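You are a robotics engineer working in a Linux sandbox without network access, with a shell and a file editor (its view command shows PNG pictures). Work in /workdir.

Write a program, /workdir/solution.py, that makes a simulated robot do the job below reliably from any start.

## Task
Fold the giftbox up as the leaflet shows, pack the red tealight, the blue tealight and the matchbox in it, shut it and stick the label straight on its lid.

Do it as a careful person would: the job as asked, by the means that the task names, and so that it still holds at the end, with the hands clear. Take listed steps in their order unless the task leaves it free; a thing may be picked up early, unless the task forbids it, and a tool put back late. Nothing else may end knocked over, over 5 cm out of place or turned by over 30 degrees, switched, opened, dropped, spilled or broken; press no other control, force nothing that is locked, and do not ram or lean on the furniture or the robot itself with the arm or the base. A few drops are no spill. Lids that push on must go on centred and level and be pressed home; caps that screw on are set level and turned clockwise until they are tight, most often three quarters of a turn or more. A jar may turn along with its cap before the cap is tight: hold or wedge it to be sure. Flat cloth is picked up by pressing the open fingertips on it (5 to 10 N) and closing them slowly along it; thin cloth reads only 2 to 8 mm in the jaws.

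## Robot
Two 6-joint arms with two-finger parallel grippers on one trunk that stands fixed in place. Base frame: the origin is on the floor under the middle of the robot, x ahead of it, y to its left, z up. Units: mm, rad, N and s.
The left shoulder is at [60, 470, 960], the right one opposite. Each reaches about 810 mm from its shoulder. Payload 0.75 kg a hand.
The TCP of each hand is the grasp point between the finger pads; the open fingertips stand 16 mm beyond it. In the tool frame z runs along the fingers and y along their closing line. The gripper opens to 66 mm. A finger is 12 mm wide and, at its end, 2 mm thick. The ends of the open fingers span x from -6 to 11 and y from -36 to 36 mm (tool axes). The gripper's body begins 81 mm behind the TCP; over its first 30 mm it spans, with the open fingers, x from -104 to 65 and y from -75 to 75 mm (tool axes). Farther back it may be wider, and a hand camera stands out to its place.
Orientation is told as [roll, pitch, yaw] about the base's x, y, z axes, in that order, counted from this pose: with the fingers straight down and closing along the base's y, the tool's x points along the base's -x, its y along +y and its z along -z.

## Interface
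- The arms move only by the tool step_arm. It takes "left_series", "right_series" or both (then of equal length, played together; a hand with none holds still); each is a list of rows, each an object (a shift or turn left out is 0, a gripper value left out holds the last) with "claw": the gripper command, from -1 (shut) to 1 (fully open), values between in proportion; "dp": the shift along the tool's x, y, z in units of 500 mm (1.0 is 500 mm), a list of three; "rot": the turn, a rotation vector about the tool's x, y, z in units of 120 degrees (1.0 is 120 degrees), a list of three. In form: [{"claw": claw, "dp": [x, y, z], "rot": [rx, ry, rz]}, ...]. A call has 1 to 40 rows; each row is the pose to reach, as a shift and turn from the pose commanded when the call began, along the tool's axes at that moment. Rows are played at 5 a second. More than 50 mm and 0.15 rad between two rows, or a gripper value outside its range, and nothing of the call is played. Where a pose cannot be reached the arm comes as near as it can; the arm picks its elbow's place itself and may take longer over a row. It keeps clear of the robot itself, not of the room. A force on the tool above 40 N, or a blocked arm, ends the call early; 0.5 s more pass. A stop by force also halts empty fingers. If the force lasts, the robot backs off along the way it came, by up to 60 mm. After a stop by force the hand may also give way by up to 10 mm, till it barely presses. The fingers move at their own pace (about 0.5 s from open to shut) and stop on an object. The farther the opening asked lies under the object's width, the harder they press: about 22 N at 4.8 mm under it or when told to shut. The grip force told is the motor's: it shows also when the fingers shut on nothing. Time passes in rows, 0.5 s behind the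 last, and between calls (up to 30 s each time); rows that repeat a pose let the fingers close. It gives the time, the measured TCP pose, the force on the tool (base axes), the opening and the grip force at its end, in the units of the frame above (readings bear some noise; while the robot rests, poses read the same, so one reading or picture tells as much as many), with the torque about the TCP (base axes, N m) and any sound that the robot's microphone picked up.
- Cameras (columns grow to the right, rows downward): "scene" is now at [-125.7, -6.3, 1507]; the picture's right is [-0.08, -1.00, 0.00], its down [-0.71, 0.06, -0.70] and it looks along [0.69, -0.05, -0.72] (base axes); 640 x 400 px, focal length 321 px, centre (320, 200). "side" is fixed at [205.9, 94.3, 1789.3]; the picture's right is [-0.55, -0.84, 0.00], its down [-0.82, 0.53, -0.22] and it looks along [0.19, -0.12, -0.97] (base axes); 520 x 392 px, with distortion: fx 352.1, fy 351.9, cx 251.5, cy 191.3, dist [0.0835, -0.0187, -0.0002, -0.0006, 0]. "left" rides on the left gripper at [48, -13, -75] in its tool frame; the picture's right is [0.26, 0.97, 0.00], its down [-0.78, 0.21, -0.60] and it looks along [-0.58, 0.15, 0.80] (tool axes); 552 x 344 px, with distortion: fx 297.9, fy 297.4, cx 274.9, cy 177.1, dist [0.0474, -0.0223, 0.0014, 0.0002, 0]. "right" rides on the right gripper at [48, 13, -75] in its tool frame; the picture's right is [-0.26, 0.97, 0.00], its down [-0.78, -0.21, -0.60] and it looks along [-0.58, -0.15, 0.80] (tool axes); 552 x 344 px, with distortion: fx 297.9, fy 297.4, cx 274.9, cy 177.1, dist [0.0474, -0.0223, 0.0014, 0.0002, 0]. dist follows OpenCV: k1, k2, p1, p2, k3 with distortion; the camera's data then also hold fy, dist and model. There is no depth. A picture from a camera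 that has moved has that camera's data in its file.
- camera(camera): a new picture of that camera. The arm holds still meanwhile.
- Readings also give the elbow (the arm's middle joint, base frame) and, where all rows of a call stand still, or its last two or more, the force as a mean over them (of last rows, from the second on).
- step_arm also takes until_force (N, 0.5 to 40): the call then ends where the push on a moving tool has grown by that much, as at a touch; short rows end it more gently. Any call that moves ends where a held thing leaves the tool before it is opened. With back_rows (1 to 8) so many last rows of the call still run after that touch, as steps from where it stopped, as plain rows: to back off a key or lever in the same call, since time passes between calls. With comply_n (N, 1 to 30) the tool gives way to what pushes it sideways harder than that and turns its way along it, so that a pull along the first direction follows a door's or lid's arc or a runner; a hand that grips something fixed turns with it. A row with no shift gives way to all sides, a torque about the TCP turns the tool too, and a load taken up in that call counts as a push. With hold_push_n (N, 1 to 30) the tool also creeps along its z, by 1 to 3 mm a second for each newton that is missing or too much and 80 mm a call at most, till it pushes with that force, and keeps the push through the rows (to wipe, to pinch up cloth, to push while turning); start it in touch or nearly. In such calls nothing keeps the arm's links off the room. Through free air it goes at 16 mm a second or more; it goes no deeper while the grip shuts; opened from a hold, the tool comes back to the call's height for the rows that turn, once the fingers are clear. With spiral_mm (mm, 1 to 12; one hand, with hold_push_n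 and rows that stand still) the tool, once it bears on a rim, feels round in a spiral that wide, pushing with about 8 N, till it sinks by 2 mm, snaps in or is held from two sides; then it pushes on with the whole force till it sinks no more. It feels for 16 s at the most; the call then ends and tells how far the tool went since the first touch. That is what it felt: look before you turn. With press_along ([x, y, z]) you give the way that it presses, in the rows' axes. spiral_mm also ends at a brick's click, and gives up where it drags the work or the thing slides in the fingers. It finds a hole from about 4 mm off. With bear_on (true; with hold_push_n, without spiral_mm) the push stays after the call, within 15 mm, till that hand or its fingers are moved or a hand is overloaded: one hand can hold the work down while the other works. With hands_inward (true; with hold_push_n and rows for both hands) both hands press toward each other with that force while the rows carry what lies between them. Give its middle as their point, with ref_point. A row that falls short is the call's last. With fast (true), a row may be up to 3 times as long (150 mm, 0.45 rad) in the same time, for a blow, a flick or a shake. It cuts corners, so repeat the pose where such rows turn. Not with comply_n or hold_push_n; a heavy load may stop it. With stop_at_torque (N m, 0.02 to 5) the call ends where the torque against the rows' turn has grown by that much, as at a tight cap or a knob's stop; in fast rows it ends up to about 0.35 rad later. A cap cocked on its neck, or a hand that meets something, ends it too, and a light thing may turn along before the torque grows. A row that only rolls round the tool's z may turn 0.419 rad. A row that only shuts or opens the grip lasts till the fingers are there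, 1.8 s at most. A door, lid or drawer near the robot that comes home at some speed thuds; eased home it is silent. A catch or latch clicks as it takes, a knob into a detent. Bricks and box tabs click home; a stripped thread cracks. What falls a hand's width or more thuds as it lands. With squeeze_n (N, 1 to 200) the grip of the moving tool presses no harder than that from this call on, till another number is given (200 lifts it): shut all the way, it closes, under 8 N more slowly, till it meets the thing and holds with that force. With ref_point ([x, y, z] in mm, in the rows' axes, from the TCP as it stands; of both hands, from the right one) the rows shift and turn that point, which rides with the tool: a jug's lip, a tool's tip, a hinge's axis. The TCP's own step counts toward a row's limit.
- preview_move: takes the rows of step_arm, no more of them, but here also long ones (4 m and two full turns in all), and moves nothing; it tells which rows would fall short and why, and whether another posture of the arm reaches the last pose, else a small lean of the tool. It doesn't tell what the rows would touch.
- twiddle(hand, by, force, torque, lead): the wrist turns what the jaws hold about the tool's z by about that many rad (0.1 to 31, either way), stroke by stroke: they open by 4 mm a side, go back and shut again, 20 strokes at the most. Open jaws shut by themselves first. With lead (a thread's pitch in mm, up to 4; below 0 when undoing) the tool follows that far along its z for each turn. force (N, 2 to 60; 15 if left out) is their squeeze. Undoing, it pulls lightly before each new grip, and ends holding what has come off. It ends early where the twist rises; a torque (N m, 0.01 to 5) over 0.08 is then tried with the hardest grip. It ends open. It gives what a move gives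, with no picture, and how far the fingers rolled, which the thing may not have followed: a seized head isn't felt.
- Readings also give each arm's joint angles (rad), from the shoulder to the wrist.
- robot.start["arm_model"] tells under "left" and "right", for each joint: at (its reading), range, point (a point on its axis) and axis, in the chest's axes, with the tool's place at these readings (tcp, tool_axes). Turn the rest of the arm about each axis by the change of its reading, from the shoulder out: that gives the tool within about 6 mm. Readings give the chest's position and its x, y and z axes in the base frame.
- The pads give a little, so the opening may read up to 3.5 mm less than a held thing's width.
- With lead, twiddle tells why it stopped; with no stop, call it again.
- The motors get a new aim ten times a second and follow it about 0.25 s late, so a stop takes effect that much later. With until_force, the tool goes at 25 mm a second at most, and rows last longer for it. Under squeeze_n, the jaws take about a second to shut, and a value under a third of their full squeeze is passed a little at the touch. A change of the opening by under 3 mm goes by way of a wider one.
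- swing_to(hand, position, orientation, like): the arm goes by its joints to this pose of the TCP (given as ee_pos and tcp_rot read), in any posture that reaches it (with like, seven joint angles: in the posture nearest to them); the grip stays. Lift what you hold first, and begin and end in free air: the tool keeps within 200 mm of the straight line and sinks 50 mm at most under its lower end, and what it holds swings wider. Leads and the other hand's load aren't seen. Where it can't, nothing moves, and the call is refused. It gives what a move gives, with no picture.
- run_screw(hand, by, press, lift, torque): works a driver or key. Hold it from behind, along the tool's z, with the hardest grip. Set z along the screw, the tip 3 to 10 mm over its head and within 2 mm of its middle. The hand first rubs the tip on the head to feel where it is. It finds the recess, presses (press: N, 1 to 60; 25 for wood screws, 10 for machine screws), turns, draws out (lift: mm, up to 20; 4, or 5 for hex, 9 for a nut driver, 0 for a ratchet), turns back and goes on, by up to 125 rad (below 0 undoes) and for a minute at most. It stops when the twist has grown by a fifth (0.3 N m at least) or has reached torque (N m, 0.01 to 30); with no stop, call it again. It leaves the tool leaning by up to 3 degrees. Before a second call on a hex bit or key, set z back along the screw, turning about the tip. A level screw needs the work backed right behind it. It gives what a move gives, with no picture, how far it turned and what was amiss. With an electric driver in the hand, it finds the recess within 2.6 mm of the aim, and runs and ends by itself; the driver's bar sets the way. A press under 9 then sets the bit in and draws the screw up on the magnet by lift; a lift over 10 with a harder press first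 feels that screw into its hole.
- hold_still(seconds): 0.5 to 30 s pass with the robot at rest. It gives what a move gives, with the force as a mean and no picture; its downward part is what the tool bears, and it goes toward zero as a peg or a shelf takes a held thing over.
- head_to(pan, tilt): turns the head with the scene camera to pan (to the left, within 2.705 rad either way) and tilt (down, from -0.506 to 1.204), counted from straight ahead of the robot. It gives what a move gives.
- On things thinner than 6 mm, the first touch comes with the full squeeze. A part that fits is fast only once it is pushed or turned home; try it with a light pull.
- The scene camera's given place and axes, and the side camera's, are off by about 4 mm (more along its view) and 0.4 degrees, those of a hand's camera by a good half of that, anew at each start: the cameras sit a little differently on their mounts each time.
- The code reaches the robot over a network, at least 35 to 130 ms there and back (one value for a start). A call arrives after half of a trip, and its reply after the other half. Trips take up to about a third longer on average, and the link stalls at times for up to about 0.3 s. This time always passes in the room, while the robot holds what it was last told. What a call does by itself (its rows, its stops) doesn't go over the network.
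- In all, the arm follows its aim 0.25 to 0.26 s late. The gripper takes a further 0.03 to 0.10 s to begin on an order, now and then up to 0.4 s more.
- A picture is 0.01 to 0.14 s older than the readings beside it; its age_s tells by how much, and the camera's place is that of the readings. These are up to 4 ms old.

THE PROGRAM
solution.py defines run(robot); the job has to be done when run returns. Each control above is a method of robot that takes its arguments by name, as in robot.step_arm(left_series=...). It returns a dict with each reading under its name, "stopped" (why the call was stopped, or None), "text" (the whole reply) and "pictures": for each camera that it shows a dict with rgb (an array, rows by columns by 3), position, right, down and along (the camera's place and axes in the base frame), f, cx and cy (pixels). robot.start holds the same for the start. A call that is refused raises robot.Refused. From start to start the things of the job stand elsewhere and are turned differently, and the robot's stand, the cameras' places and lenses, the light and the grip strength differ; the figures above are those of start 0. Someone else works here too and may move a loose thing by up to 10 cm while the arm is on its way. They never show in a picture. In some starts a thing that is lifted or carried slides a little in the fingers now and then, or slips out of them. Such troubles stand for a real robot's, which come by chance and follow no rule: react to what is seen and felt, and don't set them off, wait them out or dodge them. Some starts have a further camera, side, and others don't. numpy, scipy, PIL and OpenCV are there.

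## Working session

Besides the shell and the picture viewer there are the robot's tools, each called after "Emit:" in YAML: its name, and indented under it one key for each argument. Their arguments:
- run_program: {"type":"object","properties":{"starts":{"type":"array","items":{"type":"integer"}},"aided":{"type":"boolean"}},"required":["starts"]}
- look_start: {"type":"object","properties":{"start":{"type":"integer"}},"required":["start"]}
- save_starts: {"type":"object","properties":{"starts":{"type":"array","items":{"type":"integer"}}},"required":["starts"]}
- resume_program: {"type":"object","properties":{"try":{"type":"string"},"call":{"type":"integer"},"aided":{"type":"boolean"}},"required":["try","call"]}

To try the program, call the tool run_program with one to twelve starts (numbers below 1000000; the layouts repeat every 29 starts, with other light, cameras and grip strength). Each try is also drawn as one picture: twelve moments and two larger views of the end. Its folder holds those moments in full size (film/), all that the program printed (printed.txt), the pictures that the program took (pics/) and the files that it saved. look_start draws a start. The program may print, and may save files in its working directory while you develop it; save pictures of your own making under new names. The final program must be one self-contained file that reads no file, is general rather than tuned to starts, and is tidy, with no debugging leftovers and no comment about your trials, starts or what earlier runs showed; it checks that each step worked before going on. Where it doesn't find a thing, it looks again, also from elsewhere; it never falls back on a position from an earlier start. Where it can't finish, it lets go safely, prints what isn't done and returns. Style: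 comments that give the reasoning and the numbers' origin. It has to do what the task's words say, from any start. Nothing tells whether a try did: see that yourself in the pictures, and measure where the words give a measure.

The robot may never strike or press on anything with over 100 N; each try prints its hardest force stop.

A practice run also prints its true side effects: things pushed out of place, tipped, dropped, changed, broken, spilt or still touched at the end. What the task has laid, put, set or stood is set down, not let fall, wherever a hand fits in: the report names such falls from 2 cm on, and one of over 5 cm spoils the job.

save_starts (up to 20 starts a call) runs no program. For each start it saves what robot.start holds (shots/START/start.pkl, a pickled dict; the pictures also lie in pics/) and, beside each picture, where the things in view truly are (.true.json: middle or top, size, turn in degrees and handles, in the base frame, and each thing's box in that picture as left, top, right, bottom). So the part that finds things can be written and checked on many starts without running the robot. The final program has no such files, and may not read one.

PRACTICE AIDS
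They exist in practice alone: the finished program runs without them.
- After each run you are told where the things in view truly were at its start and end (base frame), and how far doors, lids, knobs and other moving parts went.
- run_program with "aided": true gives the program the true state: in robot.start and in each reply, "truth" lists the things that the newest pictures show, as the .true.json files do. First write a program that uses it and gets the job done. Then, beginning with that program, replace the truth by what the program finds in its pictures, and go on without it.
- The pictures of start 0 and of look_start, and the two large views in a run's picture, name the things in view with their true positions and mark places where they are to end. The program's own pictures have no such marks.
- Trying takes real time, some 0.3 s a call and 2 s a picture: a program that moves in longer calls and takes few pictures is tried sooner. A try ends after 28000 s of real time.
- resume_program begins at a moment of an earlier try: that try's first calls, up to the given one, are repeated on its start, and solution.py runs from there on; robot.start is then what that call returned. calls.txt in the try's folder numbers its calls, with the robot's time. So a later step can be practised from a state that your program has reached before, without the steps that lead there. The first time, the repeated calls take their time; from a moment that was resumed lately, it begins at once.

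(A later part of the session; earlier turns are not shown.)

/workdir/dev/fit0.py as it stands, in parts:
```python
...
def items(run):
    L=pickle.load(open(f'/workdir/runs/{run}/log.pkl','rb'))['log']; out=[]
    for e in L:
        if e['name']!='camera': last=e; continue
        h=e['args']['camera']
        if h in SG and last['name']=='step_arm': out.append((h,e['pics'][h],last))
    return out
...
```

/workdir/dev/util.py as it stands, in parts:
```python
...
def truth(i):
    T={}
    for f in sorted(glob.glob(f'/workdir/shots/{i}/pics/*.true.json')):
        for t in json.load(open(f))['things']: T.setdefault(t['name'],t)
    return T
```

```bash
cd /workdir/dev; for f in e16.py e18.py e19.py design.py lib.py fit0.py cal4.py util.py; do echo "#### $f"; cat $f; done
```

```text
#### e16.py
def run(robot):
    g=DevRig(robot); load_cal4(g); B=frame(rz(-90*DEG),(339,-50,748))
    F=lambda x,y,z:B[:3,:3]@np.array([x,y,z],float)
    g.swing(LEFT,B@tip_at((-190,0,100),(-12,0,0))); g.swing(RIGHT,B@tip_at((20,0,80),(25,0,0)))
    H=pin(g,B,RIGHT,(20,0),(25,0,0))
    P=flap_under(g,B,LEFT,0)
    g.move({LEFT:[(P(205,2,30,o),o/33-1) for o in(56,46,36,28,22,18,18)]+[(P(205+(181-205)*t,2+24*t,30,18*(1-t)),18*(1-t)/33-1) for t in np.linspace(0,1,7)]},speed=60); g.show('pinch',B,[LEFT])
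    def grip(skew,Y,out=0,al=70,d=24):
        PT=panel_poses({('top',-1):10,('inner',-1):al-10})['inner',-1]
        u=PT[:3,:3]@[-np.cos(skew*DEG),np.sin(skew*DEG),0]; n=PT[:3,2]
        R=np.column_stack([np.cross(n,-u),n,-u]); R=R if R[1,0]<0 else R*[-1,-1,1]
        return frame(R,apply(PT,[-168-d,Y,1])+u*out-R@[4.5,0,12])
    g.move({LEFT:[B@grip(0,0,d=26)]},speed=40); g.show('steep',B,[LEFT]); g.save()
    def roll(a,y,G,lift=0):
        p=np.array([0,y,1.]); R=rx(a*DEG); return B@frame(R,p-R@p+R@[0,0,lift])@G
    def regrip(a,y,G0,G1):
        g.move({LEFT:[(roll(a,y,G0),claw_for(14)),roll(a,y,G0),roll(a,y,G0),roll(a,y,G1),roll(a,y,G1),roll(a,y,G1),(roll(a,y,G1),-1),roll(a,y,G1),roll(a,y,G1)]},speed=100); g.show('regrip',B,[LEFT])
    G=grip(15,15); regrip(0,0,grip(0,0,d=26),G)
    def pin2(y,lean,o,x=20):
        H=lambda z:B@tip_at((x,y,z),lean)
        g.move({RIGHT:[(H(50),claw_for(o)),H(18)]},free=True); g.settle([RIGHT])
        g.move({RIGHT:[H(4),(H(4),None,np.array([0,0,-24]))]},speed=30); g.show('pin',B,[RIGHT]); return H
    g.move({RIGHT:[H(4),H(50)]})
    H=pin2(-72,(15,0,0),0)
    for a in(15,26,34,42):
        g.move({LEFT:[roll(a,-46,G,2)]},speed=60); g.show('roll %d'%a,B,[LEFT])
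    g.move({LEFT:[roll(20,-46,G),roll(8,-46,G),roll(0,-46,G)]},speed=80); g.show('down',B,[LEFT])
    G1=grip(-18,-15); regrip(0,0,G,G1); G=G1
    g.move({RIGHT:[H(4),H(50)]})
    H=pin2(76,(25,25,0),0,30); g.save()
    for a in(15,30,40,50):
        g.move({LEFT:[roll(-a,46,G,2)]},speed=60); g.show('roll %d'%a,B,[LEFT])
    g.move({LEFT:[roll(-35,46,G),roll(-19,46,G)]},speed=80); g.show('down',B,[LEFT])
    G1=grip(-45,-15); regrip(-19,46,G,G1); G=G1
    for a in(40,55,65,75,85):
        g.move({LEFT:[roll(-a,46,G,2)]},speed=60); g.show('roll %d'%a,B,[LEFT])
    g.pic('scene')
    g.move({LEFT:[roll(-65,46,G),roll(-45,46,G)]},speed=80); g.show('down',B,[LEFT])
    g.save(); g.dump()
#### e18.py
def run(robot):
    g=DevRig(robot); g.load('/workdir/runs/023_start4/state_54.pkl'); B=frame(rz(-88*DEG),(344,-42,748))
    F=lambda x,y,z:B[:3,:3]@np.array([x,y,z],float)
    L,R=g.arms[LEFT],g.arms[RIGHT]; T=R.goal
    leans={30:(-58,15,-90),90:(-55,15,-90),143:(-45,5,-90)}
    def K(a,off=0,dx=0):
        P=panel_poses({'back':a})['tuck']; return B@shifted(touch(P,'tuck',(-92,192),lean_at(leans,a)),-P[:3,2]*off+[dx,0,0])
    g.move({RIGHT:[T,shifted(T,F(0,0,60))],LEFT:[shifted(L.goal,F(-100,0,60))]})
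    g.swing(LEFT,K(32,15,-60)); g.swing(RIGHT,B@tip_at((50,-25,80),(8,-10,165)))
    H=pin(g,B,RIGHT,(50,-25),(8,-10,165))
    g.move({LEFT:[(K(32,15,-60),-1),K(32,15)]},free=True); g.settle([LEFT])
    def rep(tag):
        o=[]
        for t in g.reply['truth']:
            n=short(t['name'])
            if n in('b','lid','tuck'): o.append('%s %.1f'%(n,t['now']))
            if n=='giftbox': o.append('%s %s t%s'%(t['centre'],t['yaw'],t['tilt']))
            if n=='Lbear': p=apply(inverse(B),t['centre']); o.append('ear->b %.0f'%(np.arctan2(p[2]-1,p[1]-46)/DEG))
        print(g.n,tag,sorted(o),'e',B[:3,:3].T@-g.miss(LEFT))
    def go(a0,a1):
        g.move({LEFT:[K(a) for a in np.linspace(a0,a1,int(abs(a1-a0)/8)+2)[1:]]},speed=100); rep('to %d'%a1)
    rep('start'); a=28
    for b in(45,60,75,90,105,80,65,50):
        go(a,b); a=b
    g.save()
    g.move({RIGHT:[H(4),H(70),B@tip_at((185,-20,80),(10,-10,165))]}); g.swing(RIGHT,B@tip_at((185,-20,70),(25,-10,0)))
    H=pin(g,B,RIGHT,(185,-20),(25,-10,0),28); rep('pin')
    for b in(80,105,120,135,120,100,85,70,120,140,152,130,110,95,80):
        go(a,b); a=b
    g.pic('scene'); g.save(); g.dump()
#### e19.py
def run(robot):
    g=DevRig(robot); g.load('/workdir/runs/023_start4/state_54.pkl'); B=frame(rz(-88*DEG),(344,-42,748))
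    F=lambda x,y,z:B[:3,:3]@np.array([x,y,z],float)
    L,R=g.arms[LEFT],g.arms[RIGHT]; X0=-85
    leans={9:(-14,-18,-90),45:(-14,-12,-90),95:(-14,-8,-90),143:(-14,-8,-90)}
    g.move({LEFT:[shifted(L.goal,F(-100,30,60))]})
    g.swing(LEFT,B@tip_at((-190,-70,130),leans[9],66,-1))
    E=lambda y,z:B@tip_at((X0,y,z),leans[9],66,-1)
    g.move({LEFT:[E(-101,60),E(-101,10)]},free=True); g.settle([LEFT])
    g.move({LEFT:[E(-101,1),(E(-101,1),1,F(0,0,-3)),(E(-91,1),1,F(0,3,-3)),(E(-91,1),1,F(0,3,-3))]},speed=30); g.show('edge',B,[LEFT])
    def edge(a):
        P=panel_poses({'front':a})['front']; Rr=orient(*lean_at(leans,a))
        return (B@frame(Rr,apply(P,[X0,-93,0])-Rr@[4.5,-33.5,8]),1,F(0,1,0)+F(*P[:3,2])*2)
    def rep(tag):
        o=[]
        for t in g.reply['truth']:
            n=short(t['name'])
            if n in('f',): o.append('%s %.1f'%(n,t['now']))
            if n=='giftbox': o.append('%s %s t%s'%(t['centre'],t['yaw'],t['tilt']))
            if n=='Lfear': p=apply(inverse(B),t['centre']); o.append('ear->f %.0f'%(np.arctan2(p[2]-1,-p[1]-46)/DEG))
        print(g.n,tag,sorted(o),'e',B[:3,:3].T@-g.miss(LEFT))
    for rng in((14,20,28),(36,44,52,60,68)):
        g.move({LEFT:[edge(a) for a in rng]},speed=50); rep('front %d'%rng[-1])
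    def go(a0,a1,f):
        sweep(g,B,LEFT,{},'front',(X0,-85),np.linspace(a0,a1,int(abs(a1-a0)/9)+2)[1:],leans,66,-1,f,speed=80); rep('to %d f%d'%(a1,f))
    go(68,110,2); go(110,130,2); go(130,62,0); g.save()
    go(62,130,1); go(130,140,2); go(140,62,0)
    go(62,140,1); go(140,148,4); go(148,156,10); go(156,62,0)
    go(62,140,1); go(140,148,4); g.call('hold_still',seconds=20); rep('held'); go(148,62,0); g.call('hold_still',seconds=10); rep('held')
    g.save(); g.dump()
#### design.py
from lib import *
def surf(xs,ys,zs,step=12):
    g=[np.linspace(a,b,max(2,int((b-a)/step)+1)) for a,b in(xs,ys,zs)]
    P=np.array(np.meshgrid(*g)).reshape(3,-1).T
    return P[np.any([(abs(P[:,i]-v[0])<1e-6)|(abs(P[:,i]-v[1])<1e-6) for i,v in enumerate((xs,ys,zs))],0)]
def hand_cloud(h,T,o):
    P=[surf(*[(b.corners[:,i].min(),b.corners[:,i].max()) for i in range(3)],step=15) for b in BODY[h]]
    c=FINGER.corners; f=np.vstack([np.linspace(c[i],c[i+4],6) for i in range(4)]+[np.linspace(c[i+4],c[8+2*i],4) for i in range(4)])+[0,o/2,0]
    return apply(T,np.vstack(P+[f,f*[1,-1,1]]))
def world(px=-109):
    return np.vstack([surf((-330,330),(px-40,px),(25,85)),surf((245,365),(47,165),(0,75)),surf((267,343),(22,50),(72,76))])
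def touch2(x,o,sg,PT,name,spot):
    T=touch(PT,name,spot,x,o,sg); return T,-(apply(inverse(PT),apply(T,tip_of(o,sg)))[2])
BS=[frame(rz(-90*DEG),(x,y,748)) for x,y in((289,-100),(389,15),(389,-100),(289,65))]
def arm_cost(h,T):
    c=0
    for B in BS:
        W=B@T; q=joints_for(h,W); e=np.linalg.norm(forward(h,q)[:3,3]-W[:3,3])
        c+=e/4+max(0,(JOINT_MIN+.15-q).max(),(q-JOINT_MAX+.15).max())*30+max(0,.25-q[4])*20+max(0,abs(q[3])-2)*10
    return c/2
def gaps(h,T,o,sg,poses,name,env,items=22):
    I=inverse(T); out={}
    for n,PT in poses.items():
        p=apply(I@PT,PANEL_POINTS[n]).astype(np.float32); d=body_distance(h,p).min()
        if n!=name: d=min(d,finger_distance(p,o).min()+2)
        elif sg: d=min(d,FINGER.distance(p*[1,-sg,1]-[0,o/2,0]).min()+2)
        out[n]=d-1
    p=apply(I,env).astype(np.float32); out['env']=min(body_distance(h,p).min(),finger_distance(p,o).min())-4
    c=apply(T,hand_corners(h,o)); out['mat']=(c[:,2]-np.where(c[:,0]<-170,items,0)).min()+2
    return out
def cost(h,x,o,sg,st,env,soft):
    angles,name,spot=st[:3]; poses=st[3]
    T,t=touch2(x,o,sg,poses[name],name,spot)
    g=gaps(h,T,o,sg,poses,name,env)
    if sg and name in('back',):
        p=apply(inverse(poses[name]),apply(T,tip_of(o,-sg))); g['idle']=min(9,-p[2]) if abs(p[0])<160 else 9
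    c=0; I=inverse(T)
    for n,sc in soft.items():
        par,pt,way,_=PANELS[n]; p=apply(inverse(poses[n]),hand_cloud(h,T,o)) if 0 else None
        for a in range(0,61,4):
            piv=np.array([*pt,1.]); R=turn(a*DEG*np.array([way[1],-way[0],0.])); p=apply(I@poses[n]@frame(R,piv-R@piv),PANEL_POINTS[n]).astype(np.float32)
            if min(body_distance(h,p).min(),finger_distance(p,o).min())>.5: break
        g.pop(n); c+=(a/sc)**2; g['D'+str(n[0])]=-a
    c+=sum(max(0,(4 if n=='lid' else 7)-d)**2/10 for n,d in g.items() if n[0]!='D')
    return c+arm_cost(h,T)+max(0,t-8)*.2+(np.hypot(*x[:2])/60)**2,T,t,g
def search(h,stations,env,modes=((0,0),(66,1),(66,-1)),soft={},w=3,spins=range(-180,180,30),leans=range(-60,61,15),refine=True):
    stations=[(a,n,s,panel_poses(a)) for a,n,s in stations]
    X=np.array([(a,b,s) for a in leans for b in leans if np.hypot(a,b)<=68 for s in spins],float)
    Q=Rotation.from_matrix([orient(*x) for x in X]).as_quat(); D=2*np.arccos(np.clip(abs(Q@Q.T),0,1)); res=[]
    for o,sg in modes:
        ac=np.array([arm_cost(h,touch2(x,o,sg,stations[len(stations)//2][3][stations[0][1]],stations[0][1],stations[0][2])[0]) for x in X])
        C=[np.array([cost(h,x,o,sg,st,env,soft)[0] if a<25 else 999 for x,a in zip(X,ac)]) for st in stations]
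        J=C[0]; back=[]
        for c in C[1:]: M=J[:,None]+w*D**2; back.append(M.argmin(0)); J=M.min(0)+c
        k=[J.argmin()]
        for b in back[::-1]: k.append(b[k[-1]])
        xs=X[k[::-1]].copy(); rng=np.random.default_rng(0)
        def loc(i,x): return cost(h,x,o,sg,stations[i],env,soft)[0]+w*sum(np.sum(turn_of(orient(*x).T@orient(*xs[j]))**2) for j in(i-1,i+1) if 0<=j<len(xs))
        for it in range(4 if refine else 0):
            for i in range(len(xs)):
                b=loc(i,xs[i])
                for _ in range(15):
                    x=xs[i]+rng.normal(size=3)*6/(1+it*.6); c=loc(i,x)
                    if c<b: b=c; xs[i]=x
        print('mode',o,sg,'J %.1f'%J.min()); sc=[]
        for x,st in zip(xs,stations):
            c,T,t,g=cost(h,x,o,sg,st,env,soft); sc.append((st[0],[(h,T,o)]))
            print('  ',st[0].get(st[1]),np.round(x).astype(int),'c%.1f arm%.1f t%.0f'%(c,arm_cost(h,T),t),{n:round(float(d)) for n,d in g.items() if d<5})
        res.append(sc)
    return res
def pin_search(h,tips,states,env,o=0,top=6):
    P=[panel_poses(a) for a in states]; out=[]
    for tip in tips:
        best=[]
        for x in [(a,b,s) for a in range(-60,61,10) for b in range(-40,41,10) if np.hypot(a,b)<=62 for s in range(-180,180,30)]:
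            R=orient(*x); T=frame(R,np.array([*tip,4.])-R@TIP); a=arm_cost(h,T)
            if a>2: continue
            g={}
            for p in P:
                for n,d in gaps(h,T,o,0,{k:v for k,v in p.items() if k!='floor'},'floor',env).items(): g[n]=min(g.get(n,99),d)
                if min(v for k,v in g.items() if k not in('mat','front'))<-6: break
            g.pop('mat'); 
            if tip[1]<-40: g.pop('front')
            c=sum(max(0,8-d)**2/10 for d in g.values())+a+(np.hypot(*x[:2])/40)**2
            best.append((c,x,{n:round(float(d)) for n,d in g.items() if d<7}))
        best.sort(key=lambda b:b[0]); print(tip,[('%.1f'%c,x,g) for c,x,g in best[:3]])
#### lib.py
import glob,os
for _f in sorted(glob.glob('/workdir/dev/p[0-9]*_*.py'))+['/workdir/dev/devlib.py']: exec(compile(open(_f).read(),_f,'exec'))
def draw(scenes,out='/workdir/pics/a.png',views=((0,0),(90,0),(0,90)),S=1.0,size=(380,300),centre=(0,30,90)):
    """scenes: list of (angles,[(hand,T,opening)],extra convex list). views: (azimuth,elevation)"""
    cols=[]
    for sc in scenes:
        angles,hands=sc[:2]; extra=sc[2] if len(sc)>2 else []
        row=[]
        for az,el in views:
            V=rx((el-90)*DEG)@rz(-az*DEG)   # x right, y up, z toward viewer
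            im=np.full((size[1],size[0],3),255,np.uint8); polys=[]
            for n,T in panel_poses(angles).items():
                P=apply(T,np.c_[np.array(PANELS[n][3],float),np.ones(len(PANELS[n][3]))]); polys.append((P,(200,170,255),False))
            for h,T,o in hands:
                f=FINGER.corners+[0,o/2,0]
                for c in [f,f*[1,-1,1]]+[b.corners for b in BODY[h]]: polys.append((apply(T,c),(150,150,150) if h==LEFT else (200,140,90),True))
            for c in extra: polys.append((c,(120,200,120),True))
            for P,col,hull in sorted(polys,key=lambda p:(p[0].mean(0)@V[2])):
                q=((P-centre)@V.T)[:,:2]*[S,-S]+np.array(size)/2; q=np.round(q*8).astype(np.int32)
                if hull: q=cv2.convexHull(q)
                ov=im.copy(); cv2.fillPoly(ov,[q],col,shift=3); im=cv2.addWeighted(ov,.55,im,.45,0); cv2.polylines(im,[q],True,(40,40,40),1,cv2.LINE_AA,3)
            cv2.rectangle(im,(0,0),(size[0]-1,size[1]-1),(0,0,0)); row.append(im)
        cols.append(np.hstack(row))
    cv2.imwrite(out,np.vstack(cols))
#### fit0.py
from util import *
from base0 import *
from scipy.optimize import least_squares
from scipy import ndimage as ni
HALF=np.array([(0,-82.5),(4,-83.3),(7.4,-85.6),(9.7,-89),(10.5,-93),(113,-93),(113,-91.5),(132,-90.5),(155.5,-76),(155.5,-52),(151,-48),(116,-48),(116,-47),(163,-47),(163,-44.5),(213,-41),(213,-11),(215,-10),(215,10),(213,11),(213,41),(163,44.5),(163,47),(116,47),(116,48),(151,48),(155.5,52),(155.5,76),(132,90.5),(113,91.5),(108,93),(108,95),(118,98),(128,105),(138,116),(147,133),(147,165),(108,178),(108,183),(104,183),(104,208),(102,215),(98,221),(93,224),(86,225),(0,225)],float)
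SLOT=np.array([(109.3,-11),(113.3,-11),(113.3,11),(109.3,11)])
def sdf(half,slot):
    S=5; W,H=600*S,500*S
    m=np.zeros((H,W),np.uint8)
    P=np.vstack([half,half[::-1]*[-1,1]])
    f=lambda P:np.round((P+[300,200])*S*16).astype(np.int32)
    cv2.fillPoly(m,[f(P)],1,shift=4); cv2.fillPoly(m,[f(slot)],0,shift=4);cv2.fillPoly(m,[f(slot*[-1,1])],0,shift=4)
    D=(cv2.distanceTransform(1-m,cv2.DIST_L2,5)-cv2.distanceTransform(m,cv2.DIST_L2,5))/S
    D=cv2.GaussianBlur(D,(0,0),1.2)
    return lambda X,Y:ni.map_coordinates(D,[(Y+200)*S,(X+300)*S],order=1,mode='nearest')
def rays(c,uv):
    K=np.array([[c['f'],0,c['cx']],[0,c.get('fy',c['f']),c['cy']],[0,0,1]])
    x=cv2.undistortPoints(np.asarray(uv,float).reshape(-1,1,2),K,np.array(c.get('dist',np.zeros(5)),float)).reshape(-1,2)
    return np.c_[x,np.ones(len(x))]
def edges(c):
    im=cv2.GaussianBlur(c['rgb'].astype(np.float32),(0,0),.6); r,g,b=im.transpose(2,0,1)
    pink=(r>1.12*g)&(r>95)&(b>.8*g); green=(g>1.15*r)&(g>1.05*b)&(g>40)
    k=np.ones((7,7),np.uint8)
    nearg=cv2.dilate(cv2.erode(green.astype(np.uint8),np.ones((2,2),np.uint8)),np.ones((9,9),np.uint8))>0; nearp=cv2.dilate(pink.astype(np.uint8),np.ones((5,5),np.uint8))>0
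    gx=cv2.Sobel(r,cv2.CV_32F,1,0)/8; gy=cv2.Sobel(r,cv2.CV_32F,0,1)/8; m=np.hypot(gx,gy)
    v,u=np.nonzero(nearg&nearp&(m>10)); n=np.c_[gx[v,u],gy[v,u]]/m[v,u][:,None]
    s=lambda t:ni.map_coordinates(m,[v+t*n[:,1],u+t*n[:,0]],order=1)
    a,b_,c_=s(-1),s(0),s(1); ok=(b_>a)&(b_>=c_)&(u>4)&(v>4)&(u<im.shape[1]-5)&(v<im.shape[0]-5)
    t=.5*(a-c_)/(a-2*b_+c_-1e-9)
    ins=ni.map_coordinates(pink.astype(float),[v+3*n[:,1],u+3*n[:,0]],order=0)>0
    out=np.maximum(*[ni.map_coordinates(green.astype(float),[v-t_*n[:,1],u-t_*n[:,0]],order=0) for t_ in(3,5)])>0
    ok&=ins&out
    return (np.c_[u,v]+t[:,None]*n)[ok]
def camRT(c): return np.array([c['right'],c['down'],c['along']]).T,np.array(c['position'],float)
def onplane(R,p,ray,z=750):
    d=ray@R.T; t=(z-p[2])/np.minimum(d[:,2],-.05); P=p+d*t[:,None]
    return -(P[:,1]+50),P[:,0]-339,t
def fit(c,D,tcp):
    uv=edges(c); ray=rays(c,uv); R,p=camRT(c)
    def pose(x): Q=expR(x[:3]/200); return Q@R,tcp+Q@(p-tcp)+x[3:]
    def res(x,w):
        X,Y,t=onplane(*pose(x),ray); return np.r_[D(X,Y)*150/t,x*w]
    x=np.zeros(6)
    for sc,w in((8,1),(3,.3),(1,.1),(.4,.01)):
        o=least_squares(res,x,args=(w,),loss='cauchy',f_scale=sc,diff_step=None,jac=lambda x,w:np.array([(res(x+e,w)-res(x-e,w))/.2 for e in np.eye(6)*.1]).T); x=o.x
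    r=res(x,0)[:-6]; cov=np.linalg.inv(o.jac.T@o.jac)
    return dict(x=x,pose=pose(x),uv=uv,ray=ray,inl=np.mean(abs(r)<.8),med=np.median(abs(r)),sd=np.sqrt(np.diag(cov)))
def items(run):
    L=pickle.load(open(f'/workdir/runs/{run}/log.pkl','rb'))['log']; out=[]
    for e in L:
        if e['name']!='camera': last=e; continue
        h=e['args']['camera']
        if h in SG and last['name']=='step_arm': out.append((h,e['pics'][h],last))
    return out
if __name__=='__main__':
    D=sdf(HALF,SLOT); res=[]
    for h,c,last in items('005_start4'):
        f=fit(c,D,np.array(last['r'][h+'_ee_pos'])); res.append((h,c,last,f))
        print(h,len(f['uv']),'inl %.2f med %.2f'%(f['inl'],f['med']),'rot',np.round(np.degrees(f['x'][:3]/200),1),'dp',np.round(f['x'][3:],1),np.round(f['sd'],1))
    pickle.dump(res,open('f0.pkl','wb'))
    S=4
    X,Y=np.meshgrid(np.arange(0,230*S)/S,np.arange(235*S,-100*S,-1)/S); acc=np.zeros(X.shape+(3,)); W=np.zeros(X.shape)
    for h,c,last,f in res:
        if f['inl']<.55 or f['sd'].max()>3: continue
        R,p=f['pose']; c2=dict(c,position=p,right=R[:,0],down=R[:,1],along=R[:,2])
        for s in(1,-1):
            P=np.stack([339+Y,-50-s*X,X*0+750],-1); uv=proj(c2,P).astype(np.float32); dist=(P-p)@R[:,2]
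            im=cv2.remap(c['rgb'],uv[...,0],uv[...,1],cv2.INTER_LINEAR).astype(float)
            fm=cv2.erode((cv2.morphologyEx(c['rgb'][:,:,1],cv2.MORPH_CLOSE,np.ones((9,9),np.uint8))>68).astype(np.uint8),np.ones((7,7),np.uint8))
            w=cv2.remap(fm,uv[...,0],uv[...,1],cv2.INTER_NEAREST)*(dist>50)*(abs(p[2]-750)/np.maximum(np.linalg.norm(P-p,axis=-1),50)**2*150)**4
            acc+=im*w[...,None];W+=w
    im=(acc/(W[...,None]+1e-12)).astype(np.uint8)
    for q in HALF: cv2.circle(im,(int(q[0]*S),int((235-q[1])*S)),1,(255,255,0),-1)
    cv2.imwrite('/workdir/pics/a.png',im[:,:,::-1])
#### cal4.py
from fit0 import *
import fit0
exec(open('fit1.py').read().split("for h in SG:")[0].split("D=sdf(HALF,SLOT)")[1])
np.set_printoptions(linewidth=200,suppress=True,precision=2)
res=pickle.load(open('f0.pkl','rb')); D=sdf(HALF,SLOT)
def tfk(h,q,x):
    p,R=fk(h,q+x[:6]/200+x[18:24]*grav(h,q)/200); S=np.array([60,-470.*SG[h],960]); Q=expR([x[15]/500,x[16]/500,0])
    return S+Q@(p-S)+x[12:15],Q@R
if __name__=='__main__':
  out={}
  for h in SG:
    it=[]
    for hh,c,last,f in res:
        if hh!=h or f['sd'].max()>3: continue
        r=last['r']; p=np.array(r[h+'_ee_pos']);R=Rrpy(r[h+'_tcp_rot']); q=ik(h,p,R); Rc,pc=camRT(c)
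        X,Y,t=onplane(*f['pose'],f['ray']); ok=abs(D(X,Y)*150/t)<.8
        it.append(dict(q=q,ray=f['ray'][ok][::4],Rm=R.T@Rc,f=f))
    Rm=Rot.from_matrix([i['Rm'] for i in it]).mean().as_matrix(); pm=np.array([48,13*SG[h],-74.6])
    def pose(x,i):
        p,R=tfk(h,i['q'],x); return R@expR(x[6:9]/200)@Rm,p+R@(pm+x[9:12])
    def resid(x):
        o=[]
        for i in it:
            X,Y,t=onplane(*pose(x,i),i['ray']); o.append(D(X,Y)*150/t)
        return np.concatenate(o)
    sig=np.r_[[10]*6,[.6]*3,[1.2]*3,[8]*3,[3]*2,.01,.01,.3,.5,1,1,.01]
    F=lambda z:np.r_[resid(z),z/sig*2]
    z=np.zeros(24)
    for sc in(10,2,1): z=least_squares(F,z,loss='soft_l1',f_scale=sc,jac=lambda z:np.array([(F(z+e)-F(z))/.05 for e in np.eye(len(z))*.05]).T,max_nfev=12).x
    print(h,resid(z).std(),np.degrees(z[:9]/200),z[9:]); out[h]=dict(x=z,Rm=expR(z[6:9]/200)@Rm,pm=pm+z[9:12])
    print(np.array([resid(z)[0]]),[round(float(np.std(D(*onplane(*pose(z,i),i['ray'])[:2]))),1) for i in it])
  pickle.dump(out,open('cal4.pkl','wb'))
#### util.py
import cv2,json,glob,pickle,numpy as np
def loadpic(path):
    c=json.load(open(path[:-4]+'.json')); c['rgb']=cv2.imread(path)[:,:,::-1].copy(); return c
def proj(c,P):
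    P=np.asarray(P,float); R=np.array([c['right'],c['down'],c['along']]); q=(P-np.array(c['position']))@R.T
    x=q[...,0]/q[...,2]; y=q[...,1]/q[...,2]
    if 'dist' in c:
        k1,k2,p1,p2,k3=c['dist']; r=x*x+y*y; g=1+r*(k1+r*(k2+r*k3))
        x,y=x*g+2*p1*x*y+p2*(r+2*x*x),y*g+p1*(r+2*y*y)+2*p2*x*y
    return np.stack([x*c['f']+c['cx'],y*c.get('fy',c['f'])+c['cy']],-1)
def truth(i):
    T={}
    for f in sorted(glob.glob(f'/workdir/shots/{i}/pics/*.true.json')):
        for t in json.load(open(f))['things']: T.setdefault(t['name'],t)
    return T
```

View /workdir/start0/pics/000_scene.png

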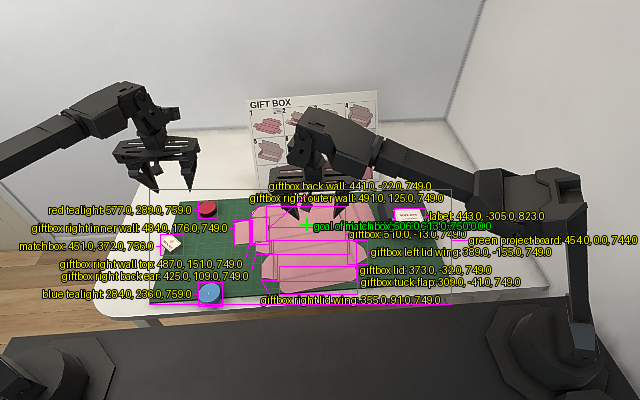

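```bash
cd /workdir; ls runs/024_start4 runs/024_start4/pics | head -50; ls pics; ls shots/4 shots/4/pics; cat shots/4/pics/000_scene.true.json | head -c 5000
```

```text
runs/024_start4:
calls.txt
film
film.png
log.pkl
pics
printed.txt
solution.py
state_74.pkl
state_97.pkl

runs/024_start4/pics:
123_scene.json
123_scene.png
a.png
b.png
m0.png
shots/4:
pics
start.pkl

shots/4/pics:
000_left.json
000_left.png
000_left.true.json
000_right.json
000_right.png
000_right.true.json
000_scene.json
000_scene.png
000_scene.true.json
000_side.json
000_side.png
000_side.true.json
{"time_s": 0.0, "things": [{"name": "giftbox", "centre": [339.0, -50.0, 749.0], "size": [231.0, 92.0, 2.0], "yaw": -90.0, "tilt": 0, "foot_top_z": [748.0, 750.0], "box": [310, 223, 388, 253]}, {"name": "red tealight", "centre": [524.0, 319.0, 759.0], "size": [55.0, 55.0, 22.0], "yaw": 113.0, "tilt": 0, "foot_top_z": [748.0, 770.0], "box": [235, 176, 252, 191]}, {"name": "giftbox inside", "top": [343.0, -50.0, 750.0], "size": [192.0, 66.0], "yaw": -90.0}, {"name": "blue tealight", "centre": [434.0, 207.0, 759.0], "size": [55.0, 55.0, 22.0], "yaw": -144.0, "tilt": 0, "foot_top_z": [748.0, 770.0], "box": [262, 197, 280, 214]}, {"name": "matchbox", "centre": [553.0, 144.0, 756.0], "size": [53.0, 36.0, 16.0], "yaw": -83.0, "tilt": 0, "foot_top_z": [748.0, 764.0], "box": [287, 175, 303, 186]}, {"name": "label", "centre": [393.0, -355.0, 823.0], "size": [75.0, 62.0, 0.0], "yaw": -90.0, "tilt": 0, "foot_top_z": [823.0, 824.0], "box": [441, 206, 472, 225]}, {"name": "giftbox right outer wall", "centre": [339.0, -189.0, 749.0], "moves": "turns", "axis": [-1.0, 0.0, 0.0], "pivot": [339.0, -166.0, 749.0], "now": 0.0, "shut_open": [90.0, 0.0], "box": [386, 227, 405, 255]}, {"name": "giftbox right front ear", "centre":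 [271.0, -183.0, 749.0], "handles": [[275.0, -197.0, 749.0]], "moves": "turns", "axis": [-1.0, 0.0, 0.0], "pivot": [269.0, -163.0, 749.0], "now": -0.0, "shut_open": [90.0, 0.0], "box": [388, 254, 403, 268]}, {"name": "giftbox right wall top", "centre": [339.0, -215.0, 749.0], "moves": "turns", "axis": [-1.0, 0.0, 0.0], "pivot": [339.0, -213.0, 749.0], "now": -0.0, "shut_open": [90.0, 0.0], "box": [402, 229, 406, 254]}, {"name": "giftbox right back ear", "centre": [407.0, -183.0, 749.0], "handles": [[403.0, -197.0, 749.0]], "moves": "turns", "axis": [-1.0, 0.0, 0.0], "pivot": [409.0, -163.0, 749.0], "now": 0.0, "shut_open": [90.0, 0.0], "box": [385, 216, 399, 228]}, {"name": "giftbox right inner wall", "centre": [339.0, -240.0, 749.0], "handles": [[339.0, -256.0, 749.0]], "moves": "turns", "axis": [-1.0, 0.0, 0.0], "pivot": [339.0, -218.0, 749.0], "now": -0.0, "shut_open": [90.0, 0.0], "box": [403, 229, 422, 255]}, {"name": "giftbox front wall", "centre": [270.0, -50.0, 749.0], "moves": "turns", "axis": [0.0, 1.0, 0.0], "pivot": [293.0, -50.0, 749.0], "now": 0.0, "shut_open": [90.0, 0.0], "box": [309, 248, 389, 268]}, {"name": "giftbox left inner wall", "centre": [339.0, 140.0, 749.0], "handles": [[339.0, 156.0, 749.0]], "moves": "turns", "axis": [1.0, 0.0, 0.0], "pivot": [339.0, 118.0, 749.0], "now": -0.0, "shut_open": [90.0, 0.0], "box": [278, 222, 296, 246]}, {"name": "giftbox left wall top", "centre": [339.0, 115.0, 749.0], "moves": "turns", "axis": [1.0, 0.0, 0.0], "pivot": [339.0, 113.0, 749.0], "now": -0.0, "shut_open": [90.0, 0.0], "box": [293, 222, 298, 246]}, {"name": "giftbox left outer wall", "centre": [339.0, 89.0, 749.0], "moves": "turns", "axis": [1.0, 0.0, 0.0], "pivot": [339.0, 66.0, 749.0], "now": 0.0, "shut_open": [90.0, 0.0], "box": [294, 221, 313, 248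]}, {"name": "giftbox left front ear", "centre": [271.0, 83.0, 749.0], "handles": [[275.0, 97.0, 749.0]], "moves": "turns", "axis": [1.0, 0.0, 0.0], "pivot": [269.0, 63.0, 749.0], "now": -0.0, "shut_open": [90.0, 0.0], "box": [295, 248, 310, 262]}]}
```

View /workdir/runs/024_start4/film.png

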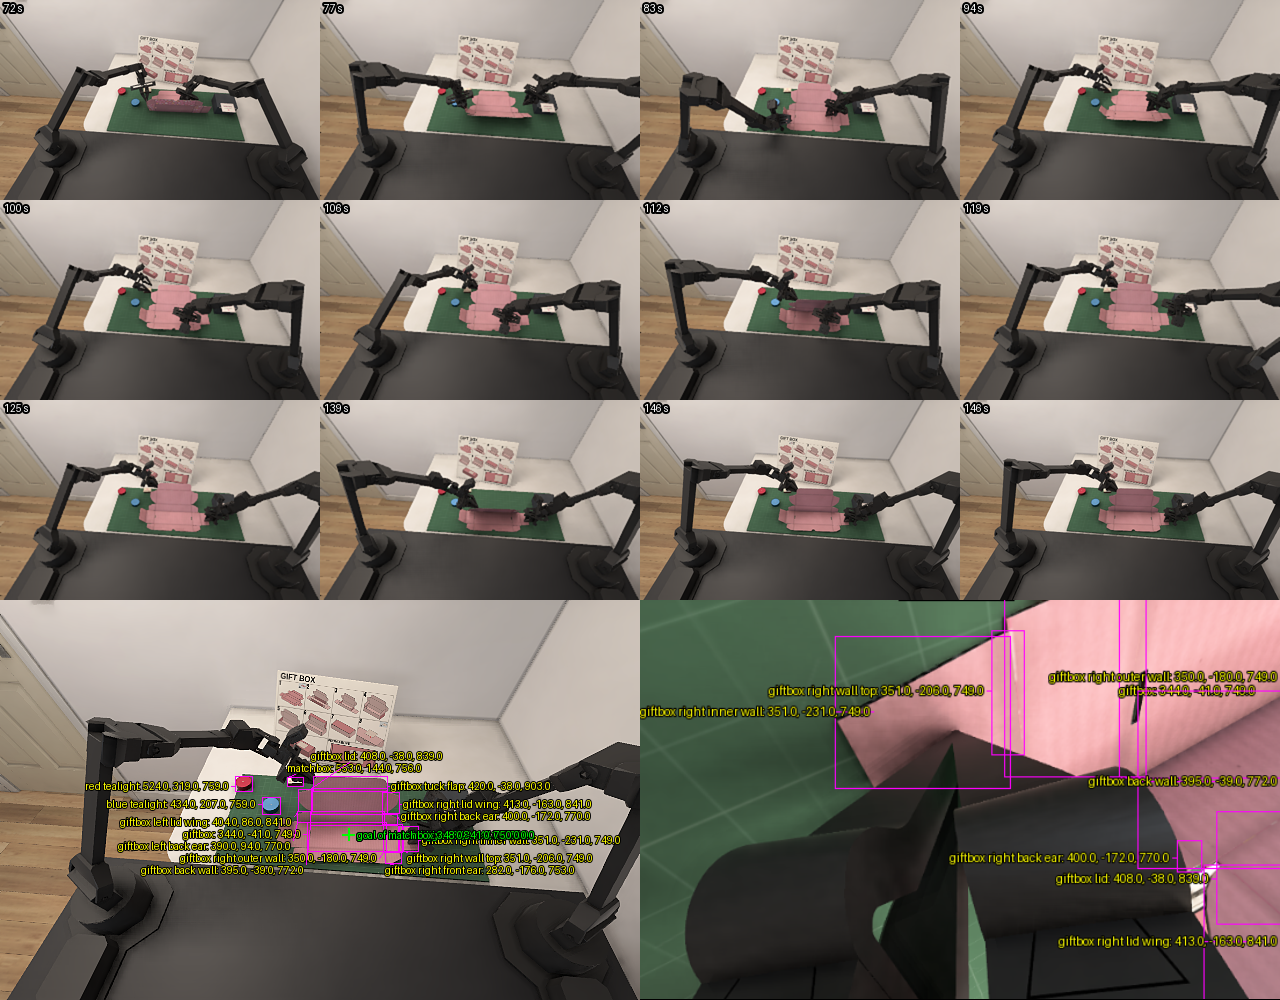

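```bash
cd /workdir; cat runs/024_start4/printed.txt; ls runs/024_start4/film; cat runs/022_start4/printed.txt
```

```text
66 start ['[345.0, -42.0, 749.0] -88.0 t0', 'b 31.5', 'ear->b 29', 'lid 0.1', 'tuck 0.4'] e [-0.8  1.9  0.8]
67 to 45 ['[345.0, -42.0, 749.0] -88.0 t0', 'b 41.5', 'ear->b 38', 'lid 0.8', 'tuck 0.4'] e [-3.5  1.3 -5.5]
68 to 60 ['[345.0, -42.0, 749.0] -88.0 t0', 'b 54.1', 'ear->b 53', 'lid 2.7', 'tuck 0.4'] e [-5.2  4.2 -6.8]
69 to 75 ['[345.0, -42.0, 749.0] -88.0 t0', 'b 68.0', 'ear->b 64', 'lid 5.2', 'tuck 0.4'] e [-5.8  5.8 -4.2]
70 to 90 ['[345.0, -42.0, 749.0] -88.0 t0', 'b 82.8', 'lid 7.4', 'tuck 0.8'] e [-4.1  4.5 -2. ]
71 to 105 ['[345.0, -42.0, 749.0] -88.0 t0', 'b 98.9', 'lid 7.3', 'tuck 0.8'] e [-0.4  3.1 -0.3]
72 to 80 ['[345.0, -42.0, 749.0] -88.0 t0', 'b 75.4', 'ear->b 70', 'lid 5.1', 'tuck 0.8'] e [ 0.1  2.3 -1. ]
73 to 65 ['[345.0, -42.0, 749.0] -88.0 t0', 'b 62.0', 'ear->b 56', 'lid 3.3', 'tuck 0.8'] e [-1.   1.8 -0.8]
74 to 50 ['[345.0, -42.0, 749.0] -88.0 t0', 'b 48.7', 'ear->b 44', 'lid 1.6', 'tuck 0.8'] e [ 0.   0.4 -0.6]
81 pin ['[345.0, -42.0, 749.0] -88.0 t0', 'ear->b 44', 'lid 1.4', 'tuck 0.8'] e [ 0.   1.4 -1.1]
82 to 80 ['[345.0, -42.0, 753.0] -88.0 t2', 'b 74.5', 'ear->b 73', 'lid 3.5', 'tuck 0.8'] e [-2.   4.1 -1.8]
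83 to 105 ['[345.0, -42.0, 751.0] -88.0 t1', 'ear->b 91', 'lid 6.3', 'tuck 0.8'] e [-0.5  4.6 -0.3]
84 to 120 ['[344.0, -42.0, 749.0] -88.0 t0', 'ear->b 109', 'lid 6.3', 'tuck 0.8'] e [-0.4  3.6 -0.5]
85 to 135 ['[344.0, -42.0, 749.0] -88.0 t0', 'lid 6.3', 'tuck 0.8'] e [0.9 1.6 0.6]
86 to 120 ['[344.0, -42.0, 749.0] -88.0 t0', 'ear->b 113', 'lid 5.7', 'tuck 0.8'] e [ 1.5  3.  -1.2]
87 to 100 ['[344.0, -42.0, 749.0] -88.0 t0', 'ear->b 93', 'lid 4.0', 'tuck 0.8'] e [ 0.9  1.9 -1.5]
88 to 85 ['[344.0, -41.0, 749.0] -88.0 t0', 'b 81.7', 'ear->b 80', 'lid 2.8', 'tuck 0.8'] e [ 0.4  1.9 -0.6]
89 to 70 ['[344.0, -41.0, 749.0] -88.0 t0', 'b 68.1', 'ear->b 69', 'lid 1.7', 'tuck 0.8'] e [ 0.8  0.9 -0.4]
90 to 120 ['[344.0, -41.0, 749.0] -88.0 t0', 'ear->b 115', 'lid 4.4', 'tuck 0.8'] e [0.5 2.1 0.1]
91 to 140 ['[344.0, -41.0, 749.0] -88.0 t0', 'lid 5.7', 'tuck 0.8'] e [0.7 2.8 1.2]
92 to 152 ['[344.0, -41.0, 749.0] -88.0 t0', 'lid 14.7', 'tuck 0.8'] e [ 0.1  3.1 -1.1]
93 to 130 ['[344.0, -41.0, 749.0] -88.0 t0', 'ear->b 124', 'lid 5.3', 'tuck 0.8'] e [ 0.9  3.2 -1.1]
94 to 110 ['[344.0, -41.0, 749.0] -88.0 t0', 'ear->b 104', 'lid 3.8', 'tuck 0.8'] e [ 1.   2.  -0.9]
95 to 95 ['[344.0, -41.0, 749.0] -88.0 t0', 'ear->b 91', 'lid 2.5', 'tuck 0.8'] e [-0.9  2.8 -0.6]
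96 to 80 ['[344.0, -41.0, 749.0] -88.0 t0', 'b 77.8', 'ear->b 77', 'lid 1.7', 'tuck 0.8'] e [-0.1  1.3 -0.5]
00_72s.png
01_77s.png
02_83s.png
03_94s.png
04_100s.png
05_106s.png
06_112s.png
07_119s.png
08_125s.png
09_139s.png
10_146s.png
11_146s.png
12 lifted t16 l[-188.9   -1.1   13.5] e[ 0.8 -1.1 -0.3] F[ 3  3 -3] o66  | Lin 0.9, Lout 0.9, Lwall top 1.0, box [339 -50 749] -90 t0
14 under t19 l[-182.2    4.5   18.3] e[-2.8  4.5  0.8] F[-4 -2  3] o66  | Lin 1.6, Lout 2.9, Lwall top 1.8, box [339 -50 749] -90 t0
15 pinch t23 l[-180.8    0.3   28.1] e[0.2 0.3 2.1] F[ 0  0 -3] o1  | Lin 44, Lout 2.5, Lwall top 13, box [339 -50 749] -90 t0
16 steep t25 l[-177.1    0.7   26.5] e[-1.6  0.7  4. ] F[-8 -7 10] o1  | Lin 69, Lwall top 1.5, box [339 -50 749] -90 t0
17 regrip t28 l[-173.1   15.1   22.9] e[1.7 1.1 2.2] F[-3 -4  1] o1  | Lin 54, Lout 7.3, Lwall top 8.6, box [339 -50 749] -90 t0
23 pin t35 r[ 19.4 -71.7   4. ] e[-0.6  0.3 -0. ] F[ 4  0 19] o0  | Lin 54, Lout 7.3, Lwall top 8.5, box [340 -50 749] -90 t0
24 roll 15 t37 l[-172.9    7.4   40.1] e[1.9 1.1 2.5] F[ 4  4 -2] o1  | Lin 53, Lout 9, Lwall top 7.3, box [338 -50 761] -90 t15, f 15
25 roll 26 t38 l[-173.2   -1.3   49.2] e[1.6 0.3 2.4] F[ 6  4 -2] o1  | Lin 53, Lout 10, Lwall top 7.2, Rout 0.4, box [335 -50 769] -90 t26, f 26
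26 roll 34 t39 l[-173.3   -7.5   54.8] e[1.5 0.9 2.2] F[ 5  3 -2] o1  | Lin 53, Lout 10, Lwall top 7.2, Rout 0.5, box [332 -50 774] -90 t34, f 34
27 roll 42 t40 l[-172.8  -15.2   60.8] e[2.  0.9 3.5] F[ 6  4 -2] o1  | Lin 51, Lout 11, Lwall top 7.1, Rout 0.5, box [328 -49 779] -90 t41, f 41
28 down t43 l[-173.6   15.1   23. ] e[1.2 1.2 2.2] F[-3 -4  1] o1  | Lin 55, Lout 6.9, Lwall top 7.4, Rout 0.6, box [340 -49 749] -90 t0
29 regrip t47 l[-174.3  -14.1   24.1] e[ 0.6 -0.4  3.2] F[ 3  3 -1] o1  | Lin 56, Lout 5.9, Lwall top 8.2, Rout 0.5, b -0.4, box [339 -48 754] -90 t7, f 6.6
34 pin t54 r[26.9 78.1  6.2] e[-3.1  2.1  2.2] F[ 3 -4 20] o0  | Lin 52, Lout 10, Lwall top 7.2, b -1.0, box [342 -47 749] -88 t0, lid 1.6
35 roll 15 t55 l[-174.    -7.1   38.2] e[ 0.9 -1.   0.6] F[-3 -6  2] o1  | Lin 52, Lout 11, Lwall top 7.3, Rbear 0.4, b 14, box [344 -47 760] -88 t14, lid 1.3
36 roll 30 t57 l[-174.5    5.6   51.6] e[0.4 0.5 1.8] F[-2 -4  1] o1  | Lin 51, Lout 13, Lwall top 7.3, Rbear 0.4, b 29, box [348 -46 771] -88 t29, lid 1.3
37 roll 40 t58 l[-174.9   15.3   57.7] e[-0.1  1.   1.5] F[-3 -5  1] o1  | Lin 50, Lout 13, Lwall top 7.3, Rbear 0.4, b 39, box [353 -46 778] -88 t39, lid 1.3
38 roll 50 t59 l[-175.3   26.    62.5] e[-0.5  1.7  1.7] F[-3 -5  0] o1  | Lin 49, Lout 14, Lwall top 7.3, Rbear 0.4, b 48, box [358 -46 783] -88 t48, lid 1.3
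39 down t61 l[-175.3   -4.1   40. ] e[-0.5 -0.   0.8] F[ 4  3 -3] o1  | Lin 54, Lout 8.3, Lwall top 7.6, Rbear 0.4, b 18, box [345 -46 763] -88 t18, lid 1.2
40 regrip t65 l[-176.3   -2.9   38.4] e[-1.2 -0.7 -1.2] F[1 1 1] o1  | Lin 55, Lout 7.1, Lwall top 8.2, Rbear 0.7, b 17, box [344 -46 762] -89 t17, lid 1.1
41 roll 40 t67 l[-175.9   14.9   56.8] e[-0.8 -1.2  0.9] F[-4 -5  3] o1  | Lin 51, Lout 12, Lwall top 8.0, Rbear 0.7, b 37, box [352 -45 777] -89 t37, lid 1.1
42 roll 55 t69 l[-175.8   31.6   63.9] e[-0.6  0.4  2.2] F[-5 -6  2] o1  | Lin 49, Lout 15, Lwall top 7.8, Rbear 0.7, b 52, box [360 -45 785] -89 t52, lid 1.1
43 roll 65 t70 l[-176.    43.3   65.4] e[-0.8  1.2  2. ] F[-4 -5  0] o1  | Lin 48, Lout 16, Lwall top 7.3, Rbear 0.7, b 62, box [367 -45 789] -89 t62, lid 1.1
44 roll 75 t71 l[-176.2   55.    64.9] e[-1.   2.1  1.8] F[-5 -5  1] o1  | Lin 47, Lout 17, Lwall top 7.3, Rbear 0.7, b 71, box [374 -45 793] -89 t71, lid 1.1
45 roll 85 t72 l[-176.5   66.4   64.1] e[-1.3  2.8  3.2] F[-4 -6  3] o1  | Lbear -1.9, Lin 47, Lout 17, Lwall top 7.3, Rbear 0.7, Rwing 0.6, b 80, box [382 -45 796] -89 t81, lid 1.6
47 down t75 l[-176.4   19.4   58.2] e[-1.3 -0.1  1.4] F[2 3 0] o1  | Lin 53, Lout 11, Lwall top 7.1, Rbear 0.7, Rwing 0.6, b 42, box [355 -45 780] -89 t42, lid 1.3
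```

```bash
cd /workdir; head -c 1500 runs/025_start4/printed.txt; cd dev; cat > lay.py <<'E'
from util import *
np.set_printoptions(linewidth=200,suppress=True,precision=0)
import os
print('L  box            board(base)        feeder(base)       label(base)        items(box frame)')
for i in range(29):
    T=truth(i); b=T['giftbox']; c=np.array(b['centre'][:2]); a=np.radians(b['yaw']); R=np.array([[np.cos(a),np.sin(a)],[-np.sin(a),np.cos(a)]])
    f=lambda k:('%4d %4d %4d'%(*T[k]['centre'][:2],T[k]['yaw'])) if k in T else '      ?       '
    g=lambda k:('%4d %4d%s'%(*(R@(np.array(T[k]['centre'][:2])-c)),'t' if T[k]['tilt'] else ' ')) if k in T else '    ?     '
    fk=[k for k in T if 'feeder' in k or 'dispens' in k]
    print('%2d'%i,f('giftbox'),'|',f('green project board'),'|',f(fk[0]) if fk else '      ?       ','|',f('label'),'|',g('red tealight'),g('blue tealight'),g('matchbox'))
E
python3 lay.py
```

```text
   TEXT 57 left hand out of reach, approached as far as the arm can: row 7 (row 7: the arm would meet the robot's body; short by 6.0 mm and 0.0 rad)
   TEXT 59 left hand out of reach, approached as far as the arm can: row 1 (row 1: the arm would meet the robot's body; short by 6.0 mm and 0.017 rad)
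   TEXT 60 left hand out of reach, approached as far as the arm can: row 1 (row 1: the arm would meet the robot's body; short by 4.0 mm and 0.017 rad)
   TEXT 61 left hand out of reach, approached as far as the arm can: row 1 (row 1: the arm would meet the robot's body; short by 4.0 mm and 0.017 rad)
61 edge t98 l[-84.6 -66.2  24.2] e[ 1.7 -7.6 12.8] F[-1  1  3] o66  | Lout 7.4, Rbear 0.7, Rout 0.5, b 32, box [344 -42 749] -88 t0, f 10
62 front 28 ['[344.0, -42.0, 749.0] -88.0 t0', 'ear->f 11', 'f 9.6'] e [  2.3 -14.2  14. ]
63 front 68 ['[344.0, -42.0, 749.0] -88.0 t0', 'ear->f 11', 'f 9.6'] e [  0.7 -12.8  12.3]
64 to 110 f2 ['[344.0, -42.0, 749.0] -88.0 t0', 'ear->f 11'] e [  0.3 -14.3  11. ]
65 to 130 f2 ['[344.0, -42.0, 749.0] -88.0 t0', 'ear->f 11'] e [  1.2 -15.5  10.4]
66 to 62 f0 ['[344.0, -42.0, 749.0] -88.0 t0', 'ear->f 11', 'f 9.6'] e [  1.4 -17.3  10.9]
67 to 130 f1 ['[344.0, -42.0, 749.0] -88.0 t0', 'ear->f 11'] e [  1.1 -17.2  10.9]
68 to 140 f2 ['[344.0, -42.0, 749.0] -88.0 t0', 'ear->f 11'] e [  1.9 -16.6  10.3]
69 to 62 f0 ['[344.0, -42.0, 749.0] -88.0 t0', 'ear->f 11', 'f 9.6'] e [  1.8 -17.9  11.1]
70 to 140 f1 ['[344.0, -42.0, 749.0] -88.0 t0', 'ear->f 11'] e [L  box            board(base)        feeder(base)       label(base)        items(box frame)
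 0  510  -13   98 |  454    0  -90 |       ?        |  443 -305  -90 |  289 -108   278  189   389    4 
 1  323   53  -96 |       ?        |       ?        |  396 -327  -90 | -306    6  -221  123  -268  206 
 2  333  -27  -90 |  398  -27  -90 |       ?        |  386 -332  -90 | -315   67  -257  214  -225   87 
 3  334  -14  -90 |  399  -14  -90 |       ?        |  387 -319  -90 | -308   99  -316  185  -223  102 
 4  339  -50  -90 |       ?        |       ?        |  393 -355  -90 | -369  185  -257   95  -194  214 
 5  437   17  -91 |       ?        |       ?        |  487 -289  -91 | -381  188  -209  189  -357  -15 
 6  289    0  -90 |  354    0  -90 |       ?        |  343 -305  -90 | -352   85  -350  229  -219  188 
 7  289 -100  -90 |  354 -100  -90 |  395 -405  -90 |  343 -405  -90 | -375  181  -213  206  -213  118 
 8  389 -100  -90 |  454 -100  -90 |       ?        |  443 -405  -90 | -287  -91  -364  218  -230  102 
 9  339  -50  -90 |  404  -50  -90 |       ?        |  393 -355  -90 | -335   94  -246  175  -368   23 
10  339  -50  -90 |       ?        |       ?        |  393 -355  -90 | -368  141  -315  243t -350   -7 
11  335  -98  -90 |  400  -97  -90 |       ?        |  391 -403  -90 | -309  -23  -306   91  -380  -29 
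12  390   16  -90 |  455   17  -90 |       ?        |  444 -288  -90 | -298 -103  -211  208  -378   59 
13  386  -19  -90 |       ?        |       ?        |  441 -324  -90 | -344  -64  -315  199  -328   82 
14  287   65 -105 |  354    0  -90 |       ?        |  343 -305  -90 | -328  169t -313   79  -272    0 
15  385  -52  -90 |       ?        |       ?        |  441 -356  -90 | -362   -8  -328  204  -287   72 
16  320  -92 -102 |  404  -50  -90 |       ?        |  393 -355  -90 | -412  -45  -450  123  -264  132 
17  386  -76  -90 |  451  -75  -90 |  494 -380  -90 |  442 -380  -90 | -345    9  -215  -95  -206   96 
18  389  -50  -90 |       ?        |       ?        |  443 -355  -90 | -273  256t -304   45  -219   78 
19  387  -24  -90 |  452  -24  -90 |       ?        |  442 -329  -90 | -343  -18  -306  197  -258  -43 
20  389    0  -90 |       ?        |       ?        |  443 -305  -90 | -319  -11  -211  215  -383  166 
21  334   14  -90 |  399   14  -90 |       ?        |  388 -291  -90 | -381   57  -311  239  -263   -8 
22  385  -64  -90 |       ?        |       ?        |  438 -369  -90 | -348   72  -350  205  -319  -54 
23  386  -73  -89 |  451  -72  -89 |       ?        |  445 -378  -89 | -197  170  -383   40  -280  210 
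24  392  -21  -90 |       ?        |       ?        |  487 -288  -90 | -410  175  -283  171  -268  -41 
25  332 -121  -90 |  397 -121  -90 |  438 -426  -90 |  386 -426  -90 | -331  216  -296  -34  -205  212 
26  382   11  -89 |  447   12  -89 |  493 -292  -89 |  441 -293  -89 | -355  139  -253  152  -341  -37 
27  368  -37  -90 |       ?        |       ?        |  443 -355  -90 | -335  -23  -232  154  -333   98 
28  289    0  -90 |  354    0  -90 |       ?        |  343 -305  -90 | -377  166  -277  250t -208   99 
```

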